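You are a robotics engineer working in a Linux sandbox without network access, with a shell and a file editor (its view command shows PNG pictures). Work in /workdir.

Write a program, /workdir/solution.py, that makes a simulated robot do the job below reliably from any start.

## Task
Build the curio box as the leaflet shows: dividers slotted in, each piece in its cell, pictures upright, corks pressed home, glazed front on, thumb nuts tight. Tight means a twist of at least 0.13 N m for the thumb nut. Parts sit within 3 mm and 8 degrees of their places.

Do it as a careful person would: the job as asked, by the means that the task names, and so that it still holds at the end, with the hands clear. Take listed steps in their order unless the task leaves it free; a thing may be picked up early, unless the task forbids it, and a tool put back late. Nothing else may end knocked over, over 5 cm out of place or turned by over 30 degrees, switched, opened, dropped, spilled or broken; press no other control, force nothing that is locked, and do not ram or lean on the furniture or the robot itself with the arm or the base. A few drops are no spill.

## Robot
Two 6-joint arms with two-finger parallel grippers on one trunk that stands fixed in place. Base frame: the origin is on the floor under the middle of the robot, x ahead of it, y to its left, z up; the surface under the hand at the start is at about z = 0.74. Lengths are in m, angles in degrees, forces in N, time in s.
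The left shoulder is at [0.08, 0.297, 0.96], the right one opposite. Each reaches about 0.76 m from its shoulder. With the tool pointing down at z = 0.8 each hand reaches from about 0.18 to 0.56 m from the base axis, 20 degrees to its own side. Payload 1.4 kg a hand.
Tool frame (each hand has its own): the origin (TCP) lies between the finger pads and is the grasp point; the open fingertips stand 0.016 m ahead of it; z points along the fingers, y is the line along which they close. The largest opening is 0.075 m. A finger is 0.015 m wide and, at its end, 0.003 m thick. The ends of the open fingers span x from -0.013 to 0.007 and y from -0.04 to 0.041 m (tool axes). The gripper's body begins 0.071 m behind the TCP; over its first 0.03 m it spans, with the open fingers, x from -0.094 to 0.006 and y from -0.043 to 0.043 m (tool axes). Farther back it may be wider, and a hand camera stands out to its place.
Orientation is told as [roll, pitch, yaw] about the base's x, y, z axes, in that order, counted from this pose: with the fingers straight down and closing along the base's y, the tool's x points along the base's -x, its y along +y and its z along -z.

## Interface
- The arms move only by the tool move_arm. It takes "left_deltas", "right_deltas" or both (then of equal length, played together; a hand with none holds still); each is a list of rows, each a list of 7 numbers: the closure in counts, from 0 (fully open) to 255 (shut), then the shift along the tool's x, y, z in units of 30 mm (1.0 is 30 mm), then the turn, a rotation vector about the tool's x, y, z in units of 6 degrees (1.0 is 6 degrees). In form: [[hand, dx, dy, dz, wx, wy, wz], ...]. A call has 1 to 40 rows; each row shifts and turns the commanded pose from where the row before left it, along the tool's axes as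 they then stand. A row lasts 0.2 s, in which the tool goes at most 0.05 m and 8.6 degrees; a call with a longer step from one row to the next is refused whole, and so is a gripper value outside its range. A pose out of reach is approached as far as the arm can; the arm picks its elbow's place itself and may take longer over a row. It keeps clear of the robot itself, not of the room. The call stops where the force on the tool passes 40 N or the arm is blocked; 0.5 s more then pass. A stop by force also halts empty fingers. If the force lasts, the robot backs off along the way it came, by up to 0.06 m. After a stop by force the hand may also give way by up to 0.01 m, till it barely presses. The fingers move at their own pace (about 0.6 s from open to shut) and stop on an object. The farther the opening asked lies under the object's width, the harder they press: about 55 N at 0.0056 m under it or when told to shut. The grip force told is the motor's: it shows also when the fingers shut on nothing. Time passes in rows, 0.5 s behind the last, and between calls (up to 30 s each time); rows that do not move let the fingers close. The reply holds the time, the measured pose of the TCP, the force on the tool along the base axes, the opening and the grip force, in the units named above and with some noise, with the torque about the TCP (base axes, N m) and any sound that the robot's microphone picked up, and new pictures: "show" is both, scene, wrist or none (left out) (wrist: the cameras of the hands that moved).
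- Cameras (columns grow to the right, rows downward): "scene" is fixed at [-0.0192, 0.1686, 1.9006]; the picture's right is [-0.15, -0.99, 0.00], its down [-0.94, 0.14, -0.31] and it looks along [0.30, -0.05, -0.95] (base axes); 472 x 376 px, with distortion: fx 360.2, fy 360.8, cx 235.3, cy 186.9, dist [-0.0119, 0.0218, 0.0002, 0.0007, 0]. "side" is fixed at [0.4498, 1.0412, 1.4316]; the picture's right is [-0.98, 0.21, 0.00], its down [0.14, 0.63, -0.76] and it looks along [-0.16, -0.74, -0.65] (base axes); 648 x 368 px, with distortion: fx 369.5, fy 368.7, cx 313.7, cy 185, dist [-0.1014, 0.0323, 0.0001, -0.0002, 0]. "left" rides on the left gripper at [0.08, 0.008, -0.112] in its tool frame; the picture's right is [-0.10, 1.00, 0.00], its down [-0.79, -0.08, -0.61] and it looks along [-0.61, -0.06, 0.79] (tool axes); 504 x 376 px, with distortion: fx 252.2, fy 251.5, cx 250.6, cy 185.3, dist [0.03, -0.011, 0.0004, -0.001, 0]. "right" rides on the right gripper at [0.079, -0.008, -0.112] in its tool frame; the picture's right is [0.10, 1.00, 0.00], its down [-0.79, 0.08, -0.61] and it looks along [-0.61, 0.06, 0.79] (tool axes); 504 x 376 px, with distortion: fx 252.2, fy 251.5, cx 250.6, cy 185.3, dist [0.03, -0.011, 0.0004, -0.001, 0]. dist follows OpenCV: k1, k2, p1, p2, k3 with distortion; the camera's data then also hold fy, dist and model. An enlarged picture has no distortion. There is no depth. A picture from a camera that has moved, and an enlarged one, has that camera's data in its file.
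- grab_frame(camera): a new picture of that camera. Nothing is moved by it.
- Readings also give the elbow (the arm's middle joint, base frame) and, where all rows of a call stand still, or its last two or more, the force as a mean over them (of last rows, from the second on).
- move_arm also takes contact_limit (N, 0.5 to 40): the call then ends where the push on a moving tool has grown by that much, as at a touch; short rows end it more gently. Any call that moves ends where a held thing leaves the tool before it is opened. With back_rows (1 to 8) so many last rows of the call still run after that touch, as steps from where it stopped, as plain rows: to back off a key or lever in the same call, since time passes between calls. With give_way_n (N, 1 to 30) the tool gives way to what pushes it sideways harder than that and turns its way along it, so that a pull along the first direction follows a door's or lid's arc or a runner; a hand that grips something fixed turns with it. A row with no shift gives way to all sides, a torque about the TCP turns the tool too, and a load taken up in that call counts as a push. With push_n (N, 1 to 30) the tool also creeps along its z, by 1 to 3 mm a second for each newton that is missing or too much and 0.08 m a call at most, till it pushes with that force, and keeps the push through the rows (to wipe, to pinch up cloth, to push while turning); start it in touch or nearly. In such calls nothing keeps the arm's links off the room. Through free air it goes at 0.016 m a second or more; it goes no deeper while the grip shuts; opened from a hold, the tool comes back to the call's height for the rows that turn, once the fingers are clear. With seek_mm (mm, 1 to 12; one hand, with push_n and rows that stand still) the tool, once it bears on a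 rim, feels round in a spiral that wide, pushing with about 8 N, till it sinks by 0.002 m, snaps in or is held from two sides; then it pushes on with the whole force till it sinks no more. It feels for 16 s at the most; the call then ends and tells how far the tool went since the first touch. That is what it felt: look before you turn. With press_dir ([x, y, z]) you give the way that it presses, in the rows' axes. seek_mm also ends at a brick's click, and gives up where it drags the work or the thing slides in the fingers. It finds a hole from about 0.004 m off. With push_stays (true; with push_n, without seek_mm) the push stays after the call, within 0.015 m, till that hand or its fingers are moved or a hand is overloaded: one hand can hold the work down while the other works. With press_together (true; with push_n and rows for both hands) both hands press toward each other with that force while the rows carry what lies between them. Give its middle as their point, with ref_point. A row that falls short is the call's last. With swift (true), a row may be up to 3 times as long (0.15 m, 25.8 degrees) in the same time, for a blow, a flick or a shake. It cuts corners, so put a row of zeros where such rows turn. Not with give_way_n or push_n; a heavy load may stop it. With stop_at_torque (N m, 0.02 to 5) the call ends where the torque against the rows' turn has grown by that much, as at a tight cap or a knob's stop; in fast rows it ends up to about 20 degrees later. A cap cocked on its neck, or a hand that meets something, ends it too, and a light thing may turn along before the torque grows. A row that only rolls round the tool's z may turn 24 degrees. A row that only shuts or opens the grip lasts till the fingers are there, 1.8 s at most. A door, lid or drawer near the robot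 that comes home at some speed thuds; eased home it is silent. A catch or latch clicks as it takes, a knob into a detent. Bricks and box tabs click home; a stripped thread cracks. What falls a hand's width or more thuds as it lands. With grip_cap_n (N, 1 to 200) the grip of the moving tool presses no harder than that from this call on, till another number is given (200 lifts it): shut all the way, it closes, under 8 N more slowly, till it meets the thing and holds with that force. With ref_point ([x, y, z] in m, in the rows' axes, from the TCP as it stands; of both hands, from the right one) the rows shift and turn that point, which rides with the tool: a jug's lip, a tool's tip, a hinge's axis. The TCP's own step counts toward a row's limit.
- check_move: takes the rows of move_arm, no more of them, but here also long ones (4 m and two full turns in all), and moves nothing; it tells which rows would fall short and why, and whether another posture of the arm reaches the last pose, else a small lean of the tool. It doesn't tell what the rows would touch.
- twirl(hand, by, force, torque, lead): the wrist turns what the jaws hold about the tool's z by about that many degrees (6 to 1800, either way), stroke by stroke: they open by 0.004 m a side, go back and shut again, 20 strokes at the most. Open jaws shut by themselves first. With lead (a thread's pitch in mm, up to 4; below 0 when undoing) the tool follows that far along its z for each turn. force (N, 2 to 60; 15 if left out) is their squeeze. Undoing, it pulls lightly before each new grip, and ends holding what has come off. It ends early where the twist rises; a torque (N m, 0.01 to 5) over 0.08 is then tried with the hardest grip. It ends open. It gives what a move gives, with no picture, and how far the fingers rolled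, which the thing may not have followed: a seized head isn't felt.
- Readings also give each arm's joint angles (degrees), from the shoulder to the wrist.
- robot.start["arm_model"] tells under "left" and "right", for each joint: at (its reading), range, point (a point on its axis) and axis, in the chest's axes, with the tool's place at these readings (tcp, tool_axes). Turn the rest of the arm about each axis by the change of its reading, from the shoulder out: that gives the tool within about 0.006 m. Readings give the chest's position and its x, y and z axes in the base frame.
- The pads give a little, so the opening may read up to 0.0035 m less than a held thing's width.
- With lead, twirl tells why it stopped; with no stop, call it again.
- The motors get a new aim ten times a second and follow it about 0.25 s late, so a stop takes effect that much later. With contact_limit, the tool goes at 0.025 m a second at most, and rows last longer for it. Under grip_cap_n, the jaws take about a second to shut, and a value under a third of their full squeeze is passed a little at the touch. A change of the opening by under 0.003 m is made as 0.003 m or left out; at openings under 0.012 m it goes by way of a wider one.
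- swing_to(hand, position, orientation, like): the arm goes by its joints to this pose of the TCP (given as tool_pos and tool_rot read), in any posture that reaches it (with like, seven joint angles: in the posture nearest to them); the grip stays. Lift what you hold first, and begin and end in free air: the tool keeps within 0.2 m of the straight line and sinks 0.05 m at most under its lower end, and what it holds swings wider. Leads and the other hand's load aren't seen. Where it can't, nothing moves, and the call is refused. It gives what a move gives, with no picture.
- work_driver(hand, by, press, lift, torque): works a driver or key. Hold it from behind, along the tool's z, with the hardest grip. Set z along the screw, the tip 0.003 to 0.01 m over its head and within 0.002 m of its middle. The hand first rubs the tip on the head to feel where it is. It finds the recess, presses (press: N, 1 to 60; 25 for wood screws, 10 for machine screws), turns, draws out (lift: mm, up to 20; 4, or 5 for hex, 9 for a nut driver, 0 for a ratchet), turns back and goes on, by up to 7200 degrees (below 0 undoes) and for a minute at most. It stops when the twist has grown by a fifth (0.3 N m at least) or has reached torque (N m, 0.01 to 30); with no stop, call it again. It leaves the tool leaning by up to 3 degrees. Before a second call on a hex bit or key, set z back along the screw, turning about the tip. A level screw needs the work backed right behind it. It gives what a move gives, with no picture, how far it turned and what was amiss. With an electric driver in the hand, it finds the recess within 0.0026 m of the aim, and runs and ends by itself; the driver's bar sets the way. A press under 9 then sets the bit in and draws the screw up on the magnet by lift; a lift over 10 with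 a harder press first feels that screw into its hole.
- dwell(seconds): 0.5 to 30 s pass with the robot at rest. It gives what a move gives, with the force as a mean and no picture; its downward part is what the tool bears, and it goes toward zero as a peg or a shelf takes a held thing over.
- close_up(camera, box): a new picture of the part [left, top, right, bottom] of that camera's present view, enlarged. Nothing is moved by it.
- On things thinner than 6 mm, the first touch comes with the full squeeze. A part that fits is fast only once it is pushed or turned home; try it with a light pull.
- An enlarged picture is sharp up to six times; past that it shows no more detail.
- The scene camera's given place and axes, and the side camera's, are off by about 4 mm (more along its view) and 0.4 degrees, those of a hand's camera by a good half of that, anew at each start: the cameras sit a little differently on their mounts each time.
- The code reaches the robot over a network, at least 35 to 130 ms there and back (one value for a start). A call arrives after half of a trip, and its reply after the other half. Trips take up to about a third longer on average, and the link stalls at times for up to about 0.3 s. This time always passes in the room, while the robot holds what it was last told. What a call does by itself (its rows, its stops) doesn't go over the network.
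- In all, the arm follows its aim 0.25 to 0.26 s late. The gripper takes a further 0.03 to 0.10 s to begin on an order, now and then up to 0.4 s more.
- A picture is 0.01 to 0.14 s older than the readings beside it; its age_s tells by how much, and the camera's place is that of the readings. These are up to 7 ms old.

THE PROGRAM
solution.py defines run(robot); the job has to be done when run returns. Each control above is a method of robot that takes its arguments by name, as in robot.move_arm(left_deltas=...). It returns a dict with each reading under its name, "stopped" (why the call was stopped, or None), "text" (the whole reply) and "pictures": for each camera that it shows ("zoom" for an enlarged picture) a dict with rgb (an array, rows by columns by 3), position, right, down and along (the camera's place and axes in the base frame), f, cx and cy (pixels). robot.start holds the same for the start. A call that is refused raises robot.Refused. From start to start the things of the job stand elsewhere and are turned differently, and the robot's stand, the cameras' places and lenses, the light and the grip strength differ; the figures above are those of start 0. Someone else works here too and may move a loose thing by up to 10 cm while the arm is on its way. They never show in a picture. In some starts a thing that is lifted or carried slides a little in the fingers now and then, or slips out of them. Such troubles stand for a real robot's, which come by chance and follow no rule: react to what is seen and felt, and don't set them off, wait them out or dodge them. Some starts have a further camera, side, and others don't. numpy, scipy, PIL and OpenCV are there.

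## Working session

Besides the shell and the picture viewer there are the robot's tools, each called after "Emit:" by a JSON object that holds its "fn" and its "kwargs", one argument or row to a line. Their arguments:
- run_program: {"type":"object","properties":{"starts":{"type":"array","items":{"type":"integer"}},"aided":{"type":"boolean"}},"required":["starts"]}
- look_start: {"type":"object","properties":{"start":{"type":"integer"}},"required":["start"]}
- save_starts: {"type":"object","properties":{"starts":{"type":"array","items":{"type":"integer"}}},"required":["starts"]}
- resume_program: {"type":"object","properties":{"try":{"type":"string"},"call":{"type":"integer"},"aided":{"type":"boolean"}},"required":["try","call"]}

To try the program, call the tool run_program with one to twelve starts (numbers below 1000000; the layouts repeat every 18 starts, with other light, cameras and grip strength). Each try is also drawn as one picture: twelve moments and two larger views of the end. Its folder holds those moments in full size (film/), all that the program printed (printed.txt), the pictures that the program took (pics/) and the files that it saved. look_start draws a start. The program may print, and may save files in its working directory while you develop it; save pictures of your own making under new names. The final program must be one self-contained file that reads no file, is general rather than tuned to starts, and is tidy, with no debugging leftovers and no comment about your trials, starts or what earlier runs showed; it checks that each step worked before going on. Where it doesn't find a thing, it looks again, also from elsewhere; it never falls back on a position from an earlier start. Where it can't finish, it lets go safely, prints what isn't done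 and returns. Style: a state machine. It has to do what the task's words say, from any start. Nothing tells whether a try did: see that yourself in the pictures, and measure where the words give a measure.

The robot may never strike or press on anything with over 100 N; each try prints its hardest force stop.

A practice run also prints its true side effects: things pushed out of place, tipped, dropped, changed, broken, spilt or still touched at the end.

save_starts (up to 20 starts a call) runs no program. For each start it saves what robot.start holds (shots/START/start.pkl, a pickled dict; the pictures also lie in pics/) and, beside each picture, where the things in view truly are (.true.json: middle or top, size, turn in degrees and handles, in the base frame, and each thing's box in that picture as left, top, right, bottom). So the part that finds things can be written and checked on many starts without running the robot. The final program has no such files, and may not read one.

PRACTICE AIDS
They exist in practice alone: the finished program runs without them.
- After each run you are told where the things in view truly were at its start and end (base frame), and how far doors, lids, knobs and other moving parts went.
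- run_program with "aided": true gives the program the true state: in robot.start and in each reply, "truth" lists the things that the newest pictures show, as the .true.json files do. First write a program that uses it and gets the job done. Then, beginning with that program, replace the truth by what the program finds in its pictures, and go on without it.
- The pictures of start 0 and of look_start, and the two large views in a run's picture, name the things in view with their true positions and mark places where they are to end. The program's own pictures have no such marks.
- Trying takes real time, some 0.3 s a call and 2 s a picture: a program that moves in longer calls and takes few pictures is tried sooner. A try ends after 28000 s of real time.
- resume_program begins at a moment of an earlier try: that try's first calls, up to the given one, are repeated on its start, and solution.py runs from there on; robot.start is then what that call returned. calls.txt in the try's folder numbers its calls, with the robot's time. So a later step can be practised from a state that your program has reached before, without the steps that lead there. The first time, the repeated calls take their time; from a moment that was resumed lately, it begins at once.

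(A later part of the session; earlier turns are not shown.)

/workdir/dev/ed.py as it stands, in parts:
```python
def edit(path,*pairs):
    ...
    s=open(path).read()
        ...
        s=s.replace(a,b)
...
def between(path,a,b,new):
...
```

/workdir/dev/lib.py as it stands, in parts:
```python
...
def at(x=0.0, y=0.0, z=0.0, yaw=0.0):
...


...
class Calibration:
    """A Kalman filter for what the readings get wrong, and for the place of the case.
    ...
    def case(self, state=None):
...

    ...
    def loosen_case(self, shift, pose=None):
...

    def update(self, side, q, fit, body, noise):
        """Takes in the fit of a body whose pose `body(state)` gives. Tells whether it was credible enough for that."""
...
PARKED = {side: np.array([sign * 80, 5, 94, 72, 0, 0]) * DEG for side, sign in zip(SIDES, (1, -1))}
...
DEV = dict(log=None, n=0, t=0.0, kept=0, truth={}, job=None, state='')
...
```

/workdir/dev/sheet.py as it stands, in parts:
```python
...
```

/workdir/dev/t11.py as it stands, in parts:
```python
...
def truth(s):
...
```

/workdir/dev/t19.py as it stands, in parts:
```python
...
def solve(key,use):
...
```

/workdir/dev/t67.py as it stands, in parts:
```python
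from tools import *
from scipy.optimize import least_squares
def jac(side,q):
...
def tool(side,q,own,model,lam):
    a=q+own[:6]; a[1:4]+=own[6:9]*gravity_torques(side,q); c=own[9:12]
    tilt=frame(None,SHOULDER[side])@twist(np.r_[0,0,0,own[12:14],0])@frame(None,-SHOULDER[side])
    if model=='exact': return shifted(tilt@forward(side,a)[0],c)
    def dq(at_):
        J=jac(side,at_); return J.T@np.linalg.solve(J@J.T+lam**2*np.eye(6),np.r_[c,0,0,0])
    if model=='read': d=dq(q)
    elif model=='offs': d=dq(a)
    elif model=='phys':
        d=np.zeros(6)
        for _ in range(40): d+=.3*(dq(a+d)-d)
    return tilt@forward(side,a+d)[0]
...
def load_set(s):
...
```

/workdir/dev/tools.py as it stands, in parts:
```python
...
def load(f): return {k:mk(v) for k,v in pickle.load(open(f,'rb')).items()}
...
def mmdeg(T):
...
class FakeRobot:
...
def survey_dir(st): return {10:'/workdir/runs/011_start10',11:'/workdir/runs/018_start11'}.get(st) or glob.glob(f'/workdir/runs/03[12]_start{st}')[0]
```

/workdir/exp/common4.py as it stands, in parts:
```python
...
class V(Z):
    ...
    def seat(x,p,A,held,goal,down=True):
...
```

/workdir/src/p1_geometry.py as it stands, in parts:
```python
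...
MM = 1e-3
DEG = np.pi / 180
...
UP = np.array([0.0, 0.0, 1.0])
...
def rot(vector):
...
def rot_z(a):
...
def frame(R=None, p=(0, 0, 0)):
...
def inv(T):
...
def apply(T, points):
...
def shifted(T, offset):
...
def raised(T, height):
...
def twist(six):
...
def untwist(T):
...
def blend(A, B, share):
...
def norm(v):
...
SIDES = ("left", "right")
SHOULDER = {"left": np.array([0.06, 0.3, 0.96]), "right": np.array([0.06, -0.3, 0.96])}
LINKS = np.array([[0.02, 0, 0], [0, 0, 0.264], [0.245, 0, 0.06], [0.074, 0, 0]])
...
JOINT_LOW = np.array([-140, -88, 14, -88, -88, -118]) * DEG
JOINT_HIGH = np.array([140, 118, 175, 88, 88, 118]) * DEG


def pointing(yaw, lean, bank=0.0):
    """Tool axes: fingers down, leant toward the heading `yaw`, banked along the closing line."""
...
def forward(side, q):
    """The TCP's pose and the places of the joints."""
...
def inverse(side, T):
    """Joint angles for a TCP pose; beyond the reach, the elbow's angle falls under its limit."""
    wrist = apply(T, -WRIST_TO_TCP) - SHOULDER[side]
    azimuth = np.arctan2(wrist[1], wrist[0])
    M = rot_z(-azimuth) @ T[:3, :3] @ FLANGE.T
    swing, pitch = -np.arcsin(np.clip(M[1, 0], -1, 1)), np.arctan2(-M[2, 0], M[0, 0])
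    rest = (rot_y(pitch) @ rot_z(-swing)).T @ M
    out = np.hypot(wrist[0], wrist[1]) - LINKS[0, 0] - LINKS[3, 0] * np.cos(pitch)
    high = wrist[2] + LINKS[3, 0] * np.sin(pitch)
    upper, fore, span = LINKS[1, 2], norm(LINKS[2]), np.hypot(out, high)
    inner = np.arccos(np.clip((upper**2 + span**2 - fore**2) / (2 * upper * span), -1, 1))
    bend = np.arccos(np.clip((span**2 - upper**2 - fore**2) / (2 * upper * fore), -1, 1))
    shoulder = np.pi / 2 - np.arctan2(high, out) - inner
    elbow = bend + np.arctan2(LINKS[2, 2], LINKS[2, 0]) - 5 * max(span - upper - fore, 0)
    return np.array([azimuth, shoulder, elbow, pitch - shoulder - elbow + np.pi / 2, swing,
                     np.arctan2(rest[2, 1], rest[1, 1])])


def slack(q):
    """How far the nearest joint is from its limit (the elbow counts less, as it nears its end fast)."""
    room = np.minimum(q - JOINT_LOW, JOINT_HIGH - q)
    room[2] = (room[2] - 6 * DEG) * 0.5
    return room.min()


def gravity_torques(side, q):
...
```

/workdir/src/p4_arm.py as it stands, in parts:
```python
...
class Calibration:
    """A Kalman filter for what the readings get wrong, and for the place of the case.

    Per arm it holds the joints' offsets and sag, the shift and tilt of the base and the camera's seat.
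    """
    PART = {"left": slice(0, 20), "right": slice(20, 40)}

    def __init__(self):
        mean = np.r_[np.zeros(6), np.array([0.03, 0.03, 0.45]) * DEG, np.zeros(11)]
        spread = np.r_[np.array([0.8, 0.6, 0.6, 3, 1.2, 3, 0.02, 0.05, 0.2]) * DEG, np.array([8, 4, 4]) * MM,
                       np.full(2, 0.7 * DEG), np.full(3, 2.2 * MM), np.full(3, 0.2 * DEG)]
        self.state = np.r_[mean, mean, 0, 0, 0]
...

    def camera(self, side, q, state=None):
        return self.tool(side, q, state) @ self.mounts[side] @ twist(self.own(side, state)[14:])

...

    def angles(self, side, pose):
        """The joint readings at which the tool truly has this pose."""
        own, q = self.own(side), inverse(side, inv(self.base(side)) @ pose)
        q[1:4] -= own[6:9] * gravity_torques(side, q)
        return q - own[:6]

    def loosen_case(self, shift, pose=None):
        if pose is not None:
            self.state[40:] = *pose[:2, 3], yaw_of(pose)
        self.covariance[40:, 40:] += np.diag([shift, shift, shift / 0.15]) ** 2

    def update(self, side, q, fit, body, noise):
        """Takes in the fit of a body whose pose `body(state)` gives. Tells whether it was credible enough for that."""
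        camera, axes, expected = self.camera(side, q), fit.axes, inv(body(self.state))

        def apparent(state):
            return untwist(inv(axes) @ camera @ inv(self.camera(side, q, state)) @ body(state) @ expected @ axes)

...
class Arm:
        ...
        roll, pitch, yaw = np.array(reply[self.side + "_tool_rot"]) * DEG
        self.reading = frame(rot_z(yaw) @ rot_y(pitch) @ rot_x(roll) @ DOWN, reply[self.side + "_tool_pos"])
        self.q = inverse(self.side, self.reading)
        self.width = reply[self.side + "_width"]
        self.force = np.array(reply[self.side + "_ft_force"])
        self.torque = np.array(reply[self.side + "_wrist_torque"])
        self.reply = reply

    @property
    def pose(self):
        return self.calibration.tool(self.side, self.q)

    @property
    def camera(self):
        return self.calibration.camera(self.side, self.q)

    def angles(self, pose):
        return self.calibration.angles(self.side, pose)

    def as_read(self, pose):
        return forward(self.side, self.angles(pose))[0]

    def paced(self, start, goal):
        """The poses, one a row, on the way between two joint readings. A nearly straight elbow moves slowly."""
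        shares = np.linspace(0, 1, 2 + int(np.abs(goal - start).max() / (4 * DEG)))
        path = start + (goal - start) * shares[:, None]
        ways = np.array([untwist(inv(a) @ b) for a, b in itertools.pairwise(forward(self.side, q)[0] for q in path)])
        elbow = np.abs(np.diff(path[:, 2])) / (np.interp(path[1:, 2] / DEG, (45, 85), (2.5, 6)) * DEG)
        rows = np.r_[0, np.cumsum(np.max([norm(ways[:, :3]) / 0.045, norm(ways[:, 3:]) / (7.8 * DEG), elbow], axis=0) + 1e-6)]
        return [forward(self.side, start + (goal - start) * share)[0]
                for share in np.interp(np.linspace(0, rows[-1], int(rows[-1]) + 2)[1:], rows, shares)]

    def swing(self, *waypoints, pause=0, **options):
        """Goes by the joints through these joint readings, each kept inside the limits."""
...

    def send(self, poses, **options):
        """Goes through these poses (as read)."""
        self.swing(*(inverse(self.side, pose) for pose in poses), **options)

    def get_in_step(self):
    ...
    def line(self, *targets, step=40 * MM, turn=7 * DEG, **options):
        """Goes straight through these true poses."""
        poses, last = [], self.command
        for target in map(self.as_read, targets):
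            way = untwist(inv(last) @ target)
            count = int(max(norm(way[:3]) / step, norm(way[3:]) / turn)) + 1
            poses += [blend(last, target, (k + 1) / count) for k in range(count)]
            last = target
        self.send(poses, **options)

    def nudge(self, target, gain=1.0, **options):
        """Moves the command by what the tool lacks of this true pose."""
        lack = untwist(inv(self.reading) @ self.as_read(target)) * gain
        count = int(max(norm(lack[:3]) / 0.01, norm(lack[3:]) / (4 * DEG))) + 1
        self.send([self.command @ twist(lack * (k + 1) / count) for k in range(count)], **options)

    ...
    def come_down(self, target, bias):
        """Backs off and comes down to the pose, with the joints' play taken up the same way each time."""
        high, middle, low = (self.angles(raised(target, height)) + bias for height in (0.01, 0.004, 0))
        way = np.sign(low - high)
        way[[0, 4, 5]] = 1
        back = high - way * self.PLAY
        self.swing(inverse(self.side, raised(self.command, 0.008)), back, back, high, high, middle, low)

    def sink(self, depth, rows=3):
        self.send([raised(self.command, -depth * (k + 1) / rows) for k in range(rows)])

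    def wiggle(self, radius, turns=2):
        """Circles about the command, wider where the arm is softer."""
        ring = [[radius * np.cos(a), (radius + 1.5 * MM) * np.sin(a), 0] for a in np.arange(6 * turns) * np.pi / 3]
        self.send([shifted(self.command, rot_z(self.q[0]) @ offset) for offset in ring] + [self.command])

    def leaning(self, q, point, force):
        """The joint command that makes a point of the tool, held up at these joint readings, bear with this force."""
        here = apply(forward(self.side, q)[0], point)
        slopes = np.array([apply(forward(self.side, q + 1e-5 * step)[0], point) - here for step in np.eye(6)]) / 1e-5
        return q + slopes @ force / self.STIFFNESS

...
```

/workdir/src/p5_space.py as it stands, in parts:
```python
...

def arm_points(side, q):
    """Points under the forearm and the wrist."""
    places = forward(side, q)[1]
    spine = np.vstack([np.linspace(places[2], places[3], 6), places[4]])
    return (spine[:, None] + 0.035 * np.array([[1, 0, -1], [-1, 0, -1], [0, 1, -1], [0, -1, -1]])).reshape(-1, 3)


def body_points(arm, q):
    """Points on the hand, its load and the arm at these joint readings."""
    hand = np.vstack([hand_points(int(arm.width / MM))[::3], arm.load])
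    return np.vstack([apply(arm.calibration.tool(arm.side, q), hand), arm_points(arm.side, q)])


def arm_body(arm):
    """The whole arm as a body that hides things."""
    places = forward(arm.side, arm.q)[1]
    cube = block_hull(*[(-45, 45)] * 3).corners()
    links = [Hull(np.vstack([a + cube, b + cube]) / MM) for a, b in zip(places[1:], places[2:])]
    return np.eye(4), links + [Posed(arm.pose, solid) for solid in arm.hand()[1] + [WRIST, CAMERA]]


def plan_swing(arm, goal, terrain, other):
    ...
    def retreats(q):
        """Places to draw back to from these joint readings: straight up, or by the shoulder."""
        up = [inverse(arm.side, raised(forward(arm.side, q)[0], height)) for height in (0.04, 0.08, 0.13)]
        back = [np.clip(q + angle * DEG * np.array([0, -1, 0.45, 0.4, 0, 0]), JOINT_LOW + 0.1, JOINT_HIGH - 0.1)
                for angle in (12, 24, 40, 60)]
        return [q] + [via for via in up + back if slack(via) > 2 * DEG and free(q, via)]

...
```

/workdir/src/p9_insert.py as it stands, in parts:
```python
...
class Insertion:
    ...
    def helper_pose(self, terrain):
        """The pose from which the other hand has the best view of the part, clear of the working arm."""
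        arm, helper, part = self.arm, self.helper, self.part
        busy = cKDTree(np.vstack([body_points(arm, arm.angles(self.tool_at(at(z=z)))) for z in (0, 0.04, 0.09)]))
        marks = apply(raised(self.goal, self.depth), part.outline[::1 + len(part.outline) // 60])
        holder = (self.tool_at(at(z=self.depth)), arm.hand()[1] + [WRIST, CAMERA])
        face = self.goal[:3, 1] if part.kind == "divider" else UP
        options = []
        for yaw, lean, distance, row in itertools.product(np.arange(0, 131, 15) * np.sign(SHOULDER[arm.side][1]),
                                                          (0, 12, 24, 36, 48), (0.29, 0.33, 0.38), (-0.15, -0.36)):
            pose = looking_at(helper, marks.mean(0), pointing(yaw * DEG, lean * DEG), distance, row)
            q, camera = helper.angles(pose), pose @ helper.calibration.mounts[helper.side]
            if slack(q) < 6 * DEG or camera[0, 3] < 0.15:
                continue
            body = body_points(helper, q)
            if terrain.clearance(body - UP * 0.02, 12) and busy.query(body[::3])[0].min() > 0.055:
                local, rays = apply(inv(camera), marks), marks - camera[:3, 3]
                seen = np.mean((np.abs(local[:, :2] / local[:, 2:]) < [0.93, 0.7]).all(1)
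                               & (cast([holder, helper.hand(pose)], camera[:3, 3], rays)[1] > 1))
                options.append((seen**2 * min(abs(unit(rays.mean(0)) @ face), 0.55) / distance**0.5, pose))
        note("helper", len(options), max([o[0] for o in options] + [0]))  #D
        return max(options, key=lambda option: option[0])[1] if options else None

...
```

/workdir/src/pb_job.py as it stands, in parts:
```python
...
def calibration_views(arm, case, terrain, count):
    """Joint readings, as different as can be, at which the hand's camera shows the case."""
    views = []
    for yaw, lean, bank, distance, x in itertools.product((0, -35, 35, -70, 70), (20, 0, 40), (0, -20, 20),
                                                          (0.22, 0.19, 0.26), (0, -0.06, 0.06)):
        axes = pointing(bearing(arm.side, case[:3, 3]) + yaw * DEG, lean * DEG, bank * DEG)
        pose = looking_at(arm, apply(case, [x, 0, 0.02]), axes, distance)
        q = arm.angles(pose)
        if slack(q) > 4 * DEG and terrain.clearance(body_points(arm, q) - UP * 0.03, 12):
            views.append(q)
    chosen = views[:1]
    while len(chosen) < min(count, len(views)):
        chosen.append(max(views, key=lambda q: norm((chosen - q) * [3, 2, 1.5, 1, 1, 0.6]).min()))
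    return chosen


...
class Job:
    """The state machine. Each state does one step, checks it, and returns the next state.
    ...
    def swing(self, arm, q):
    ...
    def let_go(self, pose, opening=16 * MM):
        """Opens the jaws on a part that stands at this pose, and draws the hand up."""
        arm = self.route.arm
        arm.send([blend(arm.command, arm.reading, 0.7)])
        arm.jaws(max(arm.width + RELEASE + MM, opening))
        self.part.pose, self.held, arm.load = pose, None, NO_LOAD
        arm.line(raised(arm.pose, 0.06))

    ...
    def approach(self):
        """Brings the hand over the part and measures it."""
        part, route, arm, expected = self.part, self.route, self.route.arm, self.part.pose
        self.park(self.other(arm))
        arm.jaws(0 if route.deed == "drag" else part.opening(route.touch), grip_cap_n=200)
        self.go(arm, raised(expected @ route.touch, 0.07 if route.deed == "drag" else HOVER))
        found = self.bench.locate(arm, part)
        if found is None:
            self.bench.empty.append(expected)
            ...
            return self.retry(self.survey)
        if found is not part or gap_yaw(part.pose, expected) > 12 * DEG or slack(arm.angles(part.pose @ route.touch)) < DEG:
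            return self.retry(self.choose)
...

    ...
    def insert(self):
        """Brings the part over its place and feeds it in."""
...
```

```bash
cd /workdir; cp -r src src_ctx9; echo '{}' > dev/config.json; cat > /tmp/e1.py <<'EOF'
import sys; sys.path.insert(0,'dev')
from ed import *
between('p1_geometry.py','def slack(q):',None,'''def leverage(side, q):
    """How the TCP shifts and turns with each joint, and the torques of the arm's weight on the three pitch joints."""
    tool, places = forward(side, q)
    outward, across, _ = rot_z(q[0]).T
    pitch = q[1:4].sum()
    axes = np.array([UP, across, across, across, outward * np.cos(pitch) - UP * np.sin(pitch), tool[:3, 2]]).T
    levers = (tool[:3, 3] - places[[0, 1, 2, 3, 4, 4]]).T
    shifts = axes[[1, 2, 0]] * levers[[2, 0, 1]] - axes[[2, 0, 1]] * levers[[1, 2, 0]]
    out = places[1:] @ outward
    centres = np.array([*(out[:3] + out[1:]) / 2, out[3], out[3] + 0.075 * tool[:3, 2] @ outward])
    return np.vstack([shifts, axes]), np.maximum(np.sign(np.arange(1, 6) - np.arange(3)[:, None]), 0) * (centres - out[:3, None]) @ WEIGHTS
''')
edit('p1_geometry.py','''JOINT_HIGH = np.array([140, 118, 175, 88, 88, 118]) * DEG
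''','''JOINT_HIGH = np.array([140, 118, 175, 88, 88, 118]) * DEG
STRAIGHT = np.arctan2(LINKS[2, 2], LINKS[2, 0])
WEIGHTS = 9.81 * np.array([1.47, 0.98, 0.47, 0.4, 0.65])
''','elbow = bend + np.arctan2(LINKS[2, 2], LINKS[2, 0]) -','elbow = bend + STRAIGHT -',
'np.maximum(np.sign(np.arange(1, 6) - np.arange(3)[:, None]), 0) * (centres - out[:3, None]) @ WEIGHTS','np.triu(centres - out[:3, None]) @ WEIGHTS')
between('p4_arm.py','    Per arm it holds','    def camera(self, side, q, state=None):','''    Per arm it holds the joints' offsets and sag, a drift of the TCP that the joints take up, the tilt of the base and
    the camera's seat. The drift about cancels the offsets in the middle of the arm's range.
    """
    PART = {"left": slice(0, 20), "right": slice(20, 40)}
    MIDDLE = np.array([0, 32, 99, 49, 0, 0]) * DEG

    def __init__(self):
        mean = np.r_[np.zeros(6), np.array([0.03, 0.03, 0.4]) * DEG, np.zeros(11)]
        spread = np.r_[np.array([0.8, 0.6, 0.6, 4, 1.8, 3.5, 0.02, 0.05, 0.2]) * DEG, np.full(3, 4 * MM),
                       np.full(2, 0.7 * DEG), np.full(3, 2.2 * MM), np.full(3, 0.2 * DEG)]
        motion, torques = leverage("left", self.MIDDLE)
        ties = np.eye(20)
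        ties[9:12, :9] = -np.c_[motion[:3], motion[:3, 1:4] * torques]
        self.state = np.r_[ties @ mean, ties @ mean, 0, 0, 0]
        self.covariance = block_diag(*[ties * spread**2 @ ties.T] * 2, np.zeros((3, 3)))
        self.pivots = {side: frame(None, forward(side, self.MIDDLE)[0][:3, 3]) for side in SIDES}
        self.mounts = {}

    def own(self, side, state=None):
        return (self.state if state is None else state)[self.PART[side]]

    def base(self, side, state=None):
        return self.pivots[side] @ frame(rot([*self.own(side, state)[12:14], 0])) @ inv(self.pivots[side])

    def error(self, side, q, state=None):
        """What the joints' true angles differ by from these readings."""
        own, (motion, torques) = self.own(side, state), leverage(side, q)
        error = own[:6] + np.linalg.solve(motion.T @ motion + 1e-4 * np.eye(6), own[9:12] @ motion[:3])
        error[1:4] += own[6:9] * torques
        return error

    def tool(self, side, q, state=None):
        return self.base(side, state) @ forward(side, q + self.error(side, q, state))[0]

''')
between('p4_arm.py','    def angles(self, side, pose):','    def loosen_case','''    def angles(self, side, pose):
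        """The joint readings at which the tool truly has this pose, or comes as near to it as it can.

        The elbow's error grows as the inverse of its bend, so each round solves for the bend directly.
        """
        true = inverse(side, inv(self.base(side)) @ pose)
        true[2] = max(true[2], STRAIGHT)
        q = true + FOLDING * max(50 * DEG - true[2], 0)
        for _ in range(4):
            error = self.error(side, q)
            product = error[2] * (q[2] - STRAIGHT)
            bend = max(true[2] - STRAIGHT, 4 * DEG, 2 * np.sqrt(max(product, 0)))
            q = true - error
            q += FOLDING * (STRAIGHT + (bend + np.sqrt(abs(bend**2 - 4 * product))) / 2 - q[2])
        return q

''')
edit('p1_geometry.py','''WEIGHTS = ''','''FOLDING = np.array([0, -0.49, 1, -0.51, 0, 0])
WEIGHTS = ''','from scipy.optimize import','from scipy.linalg import block_diag\nfrom scipy.optimize import')
edit('p4_arm.py','''    def angles(self, pose):
        return self.calibration.angles(self.side, pose)

    def as_read(self, pose):
        return forward(self.side, self.angles(pose))[0]
''','''    @property
    def aim(self):
        """The true pose that the command stands for."""
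        return self.calibration.tool(self.side, inverse(self.side, self.command))

    def angles(self, pose):
        return self.calibration.angles(self.side, pose)

    def true(self, q):
        return q + self.calibration.error(self.side, q)

    def slack(self, q):
        """How far the nearest joint is from its limit, as read or in truth. The elbow counts less, as it nears its end fast."""
        both = np.array([q, self.true(q)])
        room = np.minimum(both.min(0) - JOINT_LOW, JOINT_HIGH - both.max(0))
        room[2] = (min(room[2], q[2] - np.ptp(both[:, 2]) - JOINT_LOW[2]) - 6 * DEG) * 0.5
        return room.min()
''',
'''A nearly straight elbow moves slowly."""''','''A nearly straight elbow moves slowly,
        and so does the arm where the readings' error changes fast."""''',
'''        rows = np.r_[0, np.cumsum(np.max([norm(ways[:, :3]) / 0.045, norm(ways[:, 3:]) / (7.8 * DEG), elbow], axis=0) + 1e-6)]''',
'''        drift = np.abs(np.diff([self.true(q) - q for q in path], axis=0)).max(1) / DEG
        rows = np.r_[0, np.cumsum(np.max([norm(ways[:, :3]) / 0.045, norm(ways[:, 3:]) / (7.8 * DEG), elbow, drift], axis=0) + 1e-6)]''',
'''    def send(self, poses, **options):
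        """Goes through these poses (as read)."""
        self.swing(*(inverse(self.side, pose) for pose in poses), **options)
''','''    def send(self, poses, **options):
        self.swing(*map(self.angles, poses), **options)
''',
'''        poses, last = [], self.command
        for target in map(self.as_read, targets):''','''        poses, last = [], self.aim
        for target in targets:''',
'''        lack = untwist(inv(self.reading) @ self.as_read(target)) * gain
        count = int(max(norm(lack[:3]) / 0.01, norm(lack[3:]) / (4 * DEG))) + 1
        self.send([self.command @ twist(lack * (k + 1) / count) for k in range(count)], **options)''',
'''        way = untwist(inv(self.pose) @ target) * gain
        count = int(max(norm(way[:3]) / 0.01, norm(way[3:]) / (4 * DEG))) + 1
        lead = inverse(self.side, self.command) - self.q
        self.swing(*(self.angles(self.pose @ twist(way * (k + 1) / count)) + lead for k in range(count)), **options)''',
'''        self.swing(inverse(self.side, raised(self.command, 0.008)), back,''','''        self.swing(self.angles(raised(self.aim, 0.008)), back,''',
'''self.send([raised(self.command, -depth''','''self.send([raised(self.aim, -depth''',
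'''        self.send([shifted(self.command, rot_z(self.q[0]) @ offset) for offset in ring] + [self.command])''',
'''        self.send([shifted(self.aim, rot_z(self.q[0]) @ offset) for offset in ring] + [self.aim])''',
'''        here = apply(forward(self.side, q)[0], point)
        slopes = np.array([apply(forward(self.side, q + 1e-5 * step)[0], point) - here for step in np.eye(6)]) / 1e-5
        return q + slopes @ force / self.STIFFNESS''',
'''        lever = forward(self.side, self.true(q))[0][:3, :3] @ point
        return q + np.r_[force, np.cross(lever, force)] @ leverage(self.side, self.true(q))[0] / self.STIFFNESS''')
edit('pb_job.py','arm.send([blend(arm.command, arm.reading, 0.7)])','arm.swing(inverse(arm.side, blend(arm.command, arm.reading, 0.7)))',
'if slack(q) > 4 * DEG and','if arm.slack(q) > 4 * DEG and','or slack(arm.angles(','or arm.slack(arm.angles(')
edit('p9_insert.py','if slack(q) < 6','if helper.slack(q) < 6','.min() > 0.055','.min() > 0.08')
edit('p6_parts.py','''    q = arm.angles(pose)
    room = slack(q)
    room = min(room, slack(arm.angles(raised(pose, rise)))) if room > 3 * DEG else room
''','''    q = inverse(arm.side, pose)
    if (q < JOINT_LOW).any() or (q > JOINT_HIGH).any():
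        return np.inf
    q = arm.angles(pose)
    room = arm.slack(q)
    room = min(room, arm.slack(arm.angles(raised(pose, rise)))) if room > 3 * DEG else room
''','arm_points(arm.side, q)','arm_points(arm, q)')
edit('p5_space.py','def arm_points(side, q):','def arm_points(arm, q):','places = forward(side, q)[1]','places = forward(arm.side, arm.true(q))[1]',
'hand), arm_points(arm.side, q)])','hand), arm_points(arm, q)])','places = forward(arm.side, arm.q)[1]','places = forward(arm.side, arm.true(arm.q))[1]',
'up = [inverse(arm.side, raised(forward(arm.side, q)[0], height)) for','up = [arm.angles(raised(arm.calibration.tool(arm.side, q), height)) for',
'if slack(via) >','if arm.slack(via) >','if slack(q) > 4','if arm.slack(q) > 4')
EOF
python3 /tmp/e1.py; bash dev/build.sh; python3 dev/names.py
cat > dev/t69.py <<'EOF'
from tools import *
import t67
from scipy.optimize import least_squares
q=np.array([.3,.5,1.2,.4,.3,.2]); print(np.abs(leverage('left',q)[0]-t67.jac('left',q)).max(), leverage('left',q)[1])
job=Job(FakeRobot(1)); cal=job.calibration; arm=job.arms[0]
rng=np.random.default_rng(0)
for cx in (-34,-16,0,16,34):
    cal.state[9]=cx*MM; cal.state[3]=cx*MM/.24
    E=[];t=time.time();n=0
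    for _ in range(3000):
        az=rng.uniform(-.8,.8); r=rng.uniform(.3,.76); pose=frame(pointing(az+rng.uniform(-.5,.5),rng.uniform(0,50)*DEG),SHOULDER['left']+[r*np.cos(az),r*np.sin(az),rng.uniform(-.21,-.1)])
        q=arm.angles(pose); s=arm.slack(q); e=untwist(inv(pose)@cal.tool('left',q)); E.append([r,s/DEG,norm(e[:3])/MM,norm(e[3:])/DEG,q[2]/DEG,arm.true(q)[2]/DEG])
    E=np.array(E); ok=E[:,1]>3; print(cx,'ms',round((time.time()-t)/3,2),'ok',ok.mean().round(2),'maxr',E[ok,0].max().round(3),'err',E[ok,2].max().round(2),E[ok,3].max().round(2),'elbow',E[ok,4].min().round(),E[ok,5].min().round(),'all elbows',E[:,4].min().round(),E[:,5].min().round(),'err slack>0',E[E[:,1]>0,2].max().round(2))
EOF
cd dev; python3 - <<'EOF'
import re
s=open('t67.py').read(); s=s.replace("gravity_torques(side,q)","leverage(side,q)[1]"); open('t67.py','w').write(s)
EOF
python3 t69.py
```

```text
unused local on_top hit
unused local sections finger_models
unused local sign finger_models
unused local cube arm_body
unused local ahead stroke
unused local middle find_large
unused local yaw find_large
unused local pose find_large
unused local view disturbed
unused local view locate
unused local zoom locate
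unused local terrain blind_spots
unused local kind true_at
unused local first true_at
unused globals ['run']
attrs? ['RUSAGE_SELF', '_asdict', '_replace', 'as_euler', 'as_rotvec', 'equations', 'format_exc', 'from_matrix', 'getrusage', 'grab_frame', 'group', 'lru_cache', 'move_arm', 'process_time', 'query', 'ru_maxrss', 'swing_to']
unused methods []
2.8256078449251376e-07
0.0 [10.2  6.1  1.2]
-34 ms 0.89 ok 0.48 maxr 0.623 err 0.02 0.0 elbow 46.0 65.0 all elbows 37.0 60.0 err slack>0 0.06
-16 ms 0.9 ok 0.55 maxr 0.65 err 0.0 0.0 elbow 40.0 50.0 all elbows 29.0 44.0 err slack>0 0.07
0 ms 0.88 ok 0.62 maxr 0.684 err 0.0 0.0 elbow 27.0 27.0 all elbows 18.0 18.0 err slack>0 0.0
16 ms 0.9 ok 0.61 maxr 0.674 err 0.0 0.0 elbow 38.0 26.0 all elbows 31.0 18.0 err slack>0 0.0
34 ms 0.88 ok 0.61 maxr 0.677 err 0.03 0.0 elbow 46.0 26.0 all elbows 38.0 18.0 err slack>0 0.06
```

```bash
cd /workdir/dev; cat x2.py | head -40; cat > t70.py <<'EOF'
from tools import *
import t67, types
DEV['log']=open('/dev/null','w')
for s in (1,4,16,17):
    out,mounts,state,C=t67.load_set(s); cal=Calibration(); cal.mounts=mounts
    cal.loosen_case(6*MM,C@at(.004,-.003,0,.01)); used=[]
    for side in SIDES:
        obs=[o for o in out if o[0]==side and o[3]>.7]
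        near=[o for o in obs if o[1][2]>60*DEG][:7]
        for o in near:
            _,q,cam,_=o; fit=types.SimpleNamespace(pose=cal.camera(side,q)@inv(cam),axes=cal.tool(side,q),information=np.diag([1/(.3*MM)**2]*3+[1/(.1*DEG)**2]*3))
            ok=cal.update(side,q,fit,cal.case,[.5*MM]*3+[.1*DEG]*3); used.append(id(o))
            if not ok: print('rejected')
    print(s,'case err',mmdeg(inv(C)@cal.case()))
    for side in SIDES:
        print('  ',side,cal.own(side)[:14]/MM); E=[]
        for o in [o for o in out if o[0]==side and o[3]>.7]:
            _,q,cam,_=o; pred=cal.camera(side,q); D=cal.case()@cam@inv(pred); P=pred[:3,3]+pred[:3,2]*.2
            E.append(f"{q[2]/DEG:.0f}{'*' if id(o) in used else ''}:{norm(apply(D,P)-P)/MM:.1f}")
        print('     ',' '.join(E))
EOF
python3 t70.py
```

```text
def run(robot):
    import glob
    robot=Logged(robot); job=Job(robot); DEV['job']=job; s=start_number()
    d=pickle.load(open(sorted(glob.glob(f'/workdir/runs/039_start{s}/ck/*_choose.pkl'))[0],'rb')); d['arms']=[{},{}]; restore(job,d); cal=job.calibration; rng=np.random.default_rng(0); out=[]
    job.park(*job.arms); terrain=job.bench.terrain(); case=cal.case()
    for A in job.arms:
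        job.park(job.other(A)); views=[]
        for k in range(6000):
            axes=pointing(bearing(A.side,case[:3,3])+rng.uniform(-80,80)*DEG,rng.uniform(-20,45)*DEG,rng.uniform(-25,25)*DEG)
            q=A.angles(looking_at(A,apply(case,[rng.uniform(-.06,.06),0,.02]),axes,rng.uniform(.2,.3)))
            if slack(q)>3*DEG and terrain.clearance(body_points(A,q)-UP*.05,12): views.append(q)
        low=33 if cal.own(A.side)[3]>.04 else 26; chosen=[]
        for e in (120,105,90,80,70,62,55,50,46,42,39,36,33,30,28,26,36,44,60,100):
            c=[q for q in views if abs(q[2]/DEG-e)<1+e/40 and e>=low]
            if c: chosen.append(max(c,key=lambda q: norm((np.array(chosen or [q*0])-q)*[3,0,0,1,1,.6]).min()))
        for q in chosen:
            try: job.swing(A,q)
            except Trouble as t: print(t); continue
            A.take(robot.dwell(seconds=4)); p=A.picture(); tool=A.pose
            sc=[TABLE,A.hand()]; best=None
            for k in range(25):
                f=Fit([p],shifted(case,rng.normal(size=3)*.02*(k>0)),CASE,sc,[.02]*3+[.1]*3,axes=tool,reach=40,rounds=(8,6,4,3,2,2))
                if best is None or f.score>best.score: best=f
                if best.score>.78: break
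            true=case@inv(best.pose)@tool; out.append((A.side,A.q.copy(),inv(best.pose)@p.pose,best.score))
            note(A.side,best.score,A.q/DEG,'err',rot_z(-A.q[0])@(true[:3,3]-tool[:3,3])/MM,A.force)
    pickle.dump((out,cal.mounts,cal.state),open('views.pkl','wb'))
2.8256078449251376e-07
1 case err [ 1.  -0.7  0.   0.   0.   0.4]
   left [   1.4   -2.7    6.  -149.     8.9  -68.3    0.6    0.7    6.3  -32.5    5.1    8.8    3.3  -12.9]
      119*:1.1 109*:1.2 93*:0.8 80*:0.8 70*:0.5 63*:0.4 54:1.6 51:1.7 46:0.4 43:1.0 40:1.3 37:1.6 34:2.9 34:3.9 27:4.5 26:2.8 39:2.3 43:1.1 60*:1.2 103:0.4
   right [ -2.5  -4.4  -5.   -6.  -10.1 -17.9   0.5   0.4   6.2  -3.5  -1.8  -0.1  -4.7  -1. ]
      120*:0.4 103*:0.3 92*:0.5 80*:0.2 70*:0.2 64*:0.3 56:1.4 51:0.9 47:0.7 44:0.5 39:0.7 38:0.8 31:1.4 32:0.3 27:0.2 29:0.7 36:0.1 44:0.3 62*:0.3 103:1.6
4 case err [ 0.1 -0.3  0.   0.   0.   0.4]
   left [  3.1   2.8   3.3  67.  -12.3  -7.2   0.4   0.4   8.4  17.1  -1.9   0.7   1.9  -5.4]
      123*:1.0 106*:0.5 88*:1.0 81*:0.8 69*:0.4 62*:0.5 54:1.3 52:1.0 46:0.8 42:1.3 39:1.4 38:0.9 33:3.1 38:0.6 44:0.9 62*:0.6 101:0.9
   right [ -5.9  -3.6   5.2  90.  -20.6  -5.7   0.6   0.6   6.2  25.   -2.1   1.    3.   -5.6]
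      120*:0.3 107*:0.5 87*:0.6 78*:0.9 71*:0.8 63*:0.4 57:2.4 49:3.0 45:0.9 41:1.4 40:0.4 37:2.3 35:1.2 37:1.9 44:0.8 62*:0.2 102:0.4
16 case err [ 0.4 -0.1  0.   0.   0.  -0.8]
   left [ 12.7   1.4  -1.3  -3.5  57.  -44.8   0.6   0.3   5.3   1.3   8.1   3.3  13.7 -10.2]
      117*:0.8 104*:0.8 87*:1.2 78*:0.5 69*:0.2 63*:0.7 53:1.1 51:1.0 46:1.5 43:0.8 39:1.1 38:1.6 35:0.5 32:1.5 30:1.5 29:1.1 35:1.3 44:0.5 59:0.7 103*:0.8
   right [ -4.1  -0.4   1.  -80.2  18.9 -13.8   0.6   0.5   6.6 -19.5   3.4   6.6  -4.5  -9.3]
      118*:0.3 102*:0.9 93*:0.9 82*:1.3 70*:0.5 59:0.6 54:0.6 52:1.8 47:1.1 41:0.4 39:1.3 37:0.5 33:1.2 31:0.9 31:1.4 29:0.3 36:0.8 47:0.7 61*:0.2 101*:1.3
17 case err [-0.5 -0.5  0.   0.   0.  -0.4]
   left [-10.3  -5.5  10.7  90.    6.1 -73.3   0.3   0.8   8.7  25.1   7.6  -1.7  -3.1  -4.6]
      116*:0.4 108*:0.4 93*:0.3 77*:0.2 69*:0.3 61*:0.4 52:1.3 47:0.5 47:2.2 43:2.4 39:2.4 36:3.5 33:3.3 35:3.5 44:2.2 60*:0.6 103:0.7
   right [ 13.8  -2.9  -0.6  20.5  49.1 -26.1   0.5   0.5   6.5   4.5   2.    1.3  -7.4  -0.2]
      120*:0.2 103*:0.6 88*:0.5 80*:0.8 70*:0.6 62*:0.9 56:1.2 51:0.3 46:1.1 41:1.4 39:1.3 36:0.9 31:1.1 32:1.1 28:1.9 27:1.4 34:1.1 46:0.4 60*:0.7 97:0.9
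```

```bash
cd /workdir/dev; grep -n "loosen_case" ../src/*.py; cat > t71.py <<'EOF'
from tools import *
print(forward('right',PARKED['right'])[0][:3,3]/MM)
for st in range(18):
    d=survey_dir(st); f=sorted(glob.glob(d+'/ck/*.pkl'))
    try:
        s=pickle.load(open(f[-1],'rb')); m=s['bench']['mat']; P=np.array([p['pose'][:2,3] for p in s['parts'] if p['pose'] is not None])
        print(st,m.min(0)[:2]/MM,m.max(0)[:2]/MM,P.min(0)/MM,P.max(0)/MM)
    except Exception as e: print(st,e)
EOF
python3 t71.py; cat ../src/p7*.py | head -90
```

```text
../src/p4_arm.py:68:    def loosen_case(self, shift, pose=None):
../src/pb_job.py:146:        self.calibration.loosen_case(6 * MM, bench.case)
[ 110.1 -584.1  999.7]
0 list index out of range
1 list index out of range
2 list index out of range
3 list index out of range
4 list index out of range
5 list index out of range
6 list index out of range
7 list index out of range
8 list index out of range
9 list index out of range
10 list index out of range
11 list index out of range
12 list index out of range
13 list index out of range
14 list index out of range
15 list index out of range
16 list index out of range
17 list index out of range


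# ---------------------------------------------------------------------------------------------
# Finding things on the mat

BENCH = np.array([[0.12, -0.66], [0.88, 0.84]])


def tint(colour, mat=MAT):
    """How a colour differs from the mat's: two shares of hue and a lesser one of brightness."""
    r, g, b = np.moveaxis(np.log((colour + 25.0) / (np.asarray(mat) + 25.0)), -1, 0)
    return np.stack([r - g, b - g, 0.4 * (r + g + b) / 3], -1).astype(np.float32)


def mat_colour(colours):
    """Of the hues that many of these colours have, the greenest is the mat's."""
    colours = colours[colours.max(-1) > 60]
    if len(colours) < 100:
        return np.array(MAT, float)
    hues = np.clip(np.round(tint(colours)[:, :2] / 0.01), -60, 60).astype(int) + 60
    counts = cv2.GaussianBlur(np.histogram2d(*hues.T, bins=np.arange(122))[0], (0, 0), 1.5)
    modes = np.argwhere((counts == cv2.dilate(counts, np.ones((7, 7)))) & (counts > 0.2 * counts.max()))
    return np.median(colours[norm(hues - modes[modes.sum(1).argmin()]) < 4], axis=0)


class Overview:
    """The tints that one camera sees over a part of the table, as a map in the plane of the small parts."""
    CELL, LEVEL = 1.5 * MM, TABLE_Z + 12 * MM

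    def __init__(self, pictures, area, hiding=()):
        self.pictures, self.eye = pictures, pictures[0].pose[:3, 3]
        x, y = np.meshgrid(*(np.arange(low, high, self.CELL) for low, high in area.T), indexing="ij")
        self.points = np.dstack([x, y, 0 * x + self.LEVEL])
        whole = pictures[0].sample(pictures[0].pixels(self.points))
        self.seen, colour = pictures[0].inside(pictures[0].pixels(self.points)), whole.copy()
        for tile in pictures[1:]:
            pixels = tile.pixels(self.points)
            inside = tile.inside(pixels, 1) & self.seen
            if inside.sum() > 100:
                values = tile.sample(pixels)[inside]
                colour[inside] = values * np.median((whole[inside] + 1) / (values + 1), axis=0)
        self.hide(hiding)
        tints = tint(colour * MAT / mat_colour(colour[self.seen][::5]))
        plain = (self.seen & (norm(tints[..., :2]) < 0.06) & (abs(tints[..., 2]) < 0.2)).astype(np.float32)
        sums = cv2.blur(np.dstack([tints * plain[..., None], plain]), (75, 75))
        self.tints = tints - sums[..., :3] / (sums[..., 3:] + 0.03)
        self.bare = self.seen & (norm(self.tints * [1, 1, 0.4]) < 0.07)

    def outline(self):
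        """Points around the mat."""
        patches = np.argwhere(cv2.erode(self.bare.astype(np.uint8), np.ones((13, 13))))
        if len(patches) < 100:
            raise Trouble("the mat isn't seen")
        return self.points[tuple(cv2.convexHull(patches.astype(np.int32))[:, 0].T)]

    def keep_to(self, outline):
        """Leaves out what lies beyond an outline, and returns its inside."""
        inside = cv2.fillConvexPoly(np.zeros(self.seen.shape, np.uint8), self.cell(outline)[:, ::-1].astype(np.int32), 1)
        self.seen &= cv2.dilate(inside, np.ones((13, 13))) > 0
        return inside

    def hide(self, bodies, margin=2):
        """Leaves out what these bodies cover."""
        covered = np.zeros(self.seen.shape, np.uint8)
        for corners in (apply(pose, solid.corners()) for pose, solids in bodies for solid in solids):
            reach = (self.LEVEL - self.eye[2]) / np.minimum(corners[:, 2:] - self.eye[2], -5 * MM)
            cells = self.cell(self.eye + (corners - self.eye) * reach)
            cv2.fillConvexPoly(covered, cv2.convexHull(cells[:, ::-1].astype(np.int32)), 1)
        self.seen = self.seen & (cv2.dilate(covered, np.ones((2 * margin + 1,) * 2)) == 0)

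    def cell(self, points):
        return np.round((points[..., :2] - self.points[0, 0, :2]) / self.CELL).astype(int)

    def share(self, mask, point):
        """How much of a small patch around the point, as the camera sees it, the mask holds."""
        i, j = np.clip(self.cell(self.eye + (point - self.eye) * (self.LEVEL - self.eye[2]) / (point - self.eye)[2]),
                       4, np.subtract(mask.shape, 5))
        return mask[i - 4:i + 5, j - 4:j + 5].mean()

    def render(self, pose, solids, step):
        """The model's tints on a patch of the map, where it covers it, and the patch's first cell."""
        corners = apply(pose, np.vstack([solid.corners() for solid in solids]))
        cells = self.cell(self.eye + (corners - self.eye) * (self.LEVEL - self.eye[2]) / (corners[:, 2:] - self.eye[2]))
        first = cells.min(0) - 3 * step
        x, y = np.meshgrid(*(self.points[0, 0, k] + np.arange(first[k], cells[:, k].max() + 4 * step, step) * self.CELL
                             for k in range(2)), indexing="ij")
        rays = np.c_[x.ravel(), y.ravel(), 0 * x.ravel() + self.LEVEL] - self.eye
        colour = cast([(pose, solids)], self.eye, rays)[0].reshape(*x.shape, 3)
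        cover = cv2.dilate(np.isfinite(colour[..., 0]).astype(np.float32), np.ones((5, 5)))
        return cv2.GaussianBlur(np.nan_to_num(tint(colour)), (0, 0), 0.6), cover, first
```

```bash
cd /workdir/dev; ls ../runs/031_start0 ../runs/ | head -60 | tr '\n' ' '; cat > t71.py <<'EOF'
from tools import *
for f in sorted(glob.glob('../runs/03[3-9]_start*/ck/*_choose.pkl')):
    k=f.split('/')[2]
    if globals().get('last')==k: continue
    last=k; s=pickle.load(open(f,'rb')); m=s['bench']['mat']; P=np.array([p['pose'][:2,3] for p in s['parts'] if p['pose'] is not None])
    print(k,m.min(0)[:2]/MM,m.max(0)[:2]/MM,P.min(0)/MM,P.max(0)/MM, s['bench']['leaflet'][:2,3]/MM, s['bench']['case'][:2,3]/MM, s['bench']['rack'][:2,3]/MM)
EOF
python3 t71.py
```

```text
../runs/: 002_start9 003_start11 004_start11 005_start10 005_start4 005_start9 006_start9 007_start5 008_start5 009_start11 009_start13 010_start11 011_start10 012_start4 013_start4 014_start11 015_start11 016_start11 017_start11 018_start11 019_start11 020_start11 021_start11 022_start11 023_start11 024_start11 025_start11 026_start11 027_start11 028_start11 029_start11 030_start11 031_start0 031_start1 031_start2 031_start3 031_start4 031_start5 031_start6 031_start7 031_start8 032_start12 032_start13 032_start14 032_start15 032_start16 032_start17 032_start9 033_start10 033_start11 033_start13 033_start6 034_start6 035_start6 036_start1 036_start12 036_start13 036_start16 036_start17 Traceback (most recent call last):
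  File "/workdir/dev/t71.py", line 5, in <module>
    last=k; s=pickle.load(open(f,'rb')); m=s['bench']['mat']; P=np.array([p['pose'][:2,3] for p in s['parts'] if p['pose'] is not None])
                                           ~~~~~~~~~~^^^^^^^
KeyError: 'mat'
```

```bash
cd /workdir/dev; sed -i 's/03\[3-9\]_start/039_start/' t71.py; python3 t71.py; df -h /workdir | tail -1
```

```text
039_start1 [ 324.4 -560.3] [798.  588.4] [ 348.2 -495.9] [696.7 419.2] [609.8 151.4] [506.6   4. ] [ 663.1 -336. ]
039_start12 [ 302.5 -449.9] [778.4 699.1] [ 331.6 -387.4] [744.6 569.9] [574.  206.6] [472.3 130. ] [ 615.5 -222.6]
039_start14 [ 269.4 -502.6] [740.5 592.4] [ 296.4 -445.6] [603.5 429.7] [551.5 132.6] [441.1  72.6] [ 569.5 -296.4]
039_start16 [ 318.5 -548.9] [796.8 601.9] [ 344.2 -402.4] [763.8 443. ] [597.2 184.6] [492.   21.1] [ 617.5 -322.2]
039_start17 [ 308.3 -458.8] [783.5 693.3] [ 334.  -398.5] [751.1 525.8] [583.8 247.6] [476.4 121.8] [ 614.3 -199.3]
039_start3 [ 309.2 -546.3] [780.5 601.3] [ 324.  -422.3] [717.4 405.2] [585.7  53.8] [447.7  37.2] [ 607.5 -342.3]
039_start4 [ 349.1 -403.3] [821.1 744.7] [ 344.4 -329.6] [771.9 537.1] [624.1 242.5] [508.4 134.7] [ 666.8 -179.1]
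039_start5 [ 309.3 -501.3] [781.2 647.5] [ 355.6 -430.6] [746.7 490.8] [599. 136.] [494.2  90.5] [ 603.9 -264.5]
039_start7 [ 301.  -349.7] [775.2 800.7] [ 337.4 -295.9] [658.  609.1] [592.3 277. ] [472.8 220.2] [ 617.7 -133.9]
039_start9 [ 307.6 -548.2] [783.8 604.5] [ 320.1 -456. ] [669.6 387.4] [601.6 100.5] [479.6  41.9] [ 635.9 -319.2]
/dev/vda        252G  5.3G   76G   7% /
```

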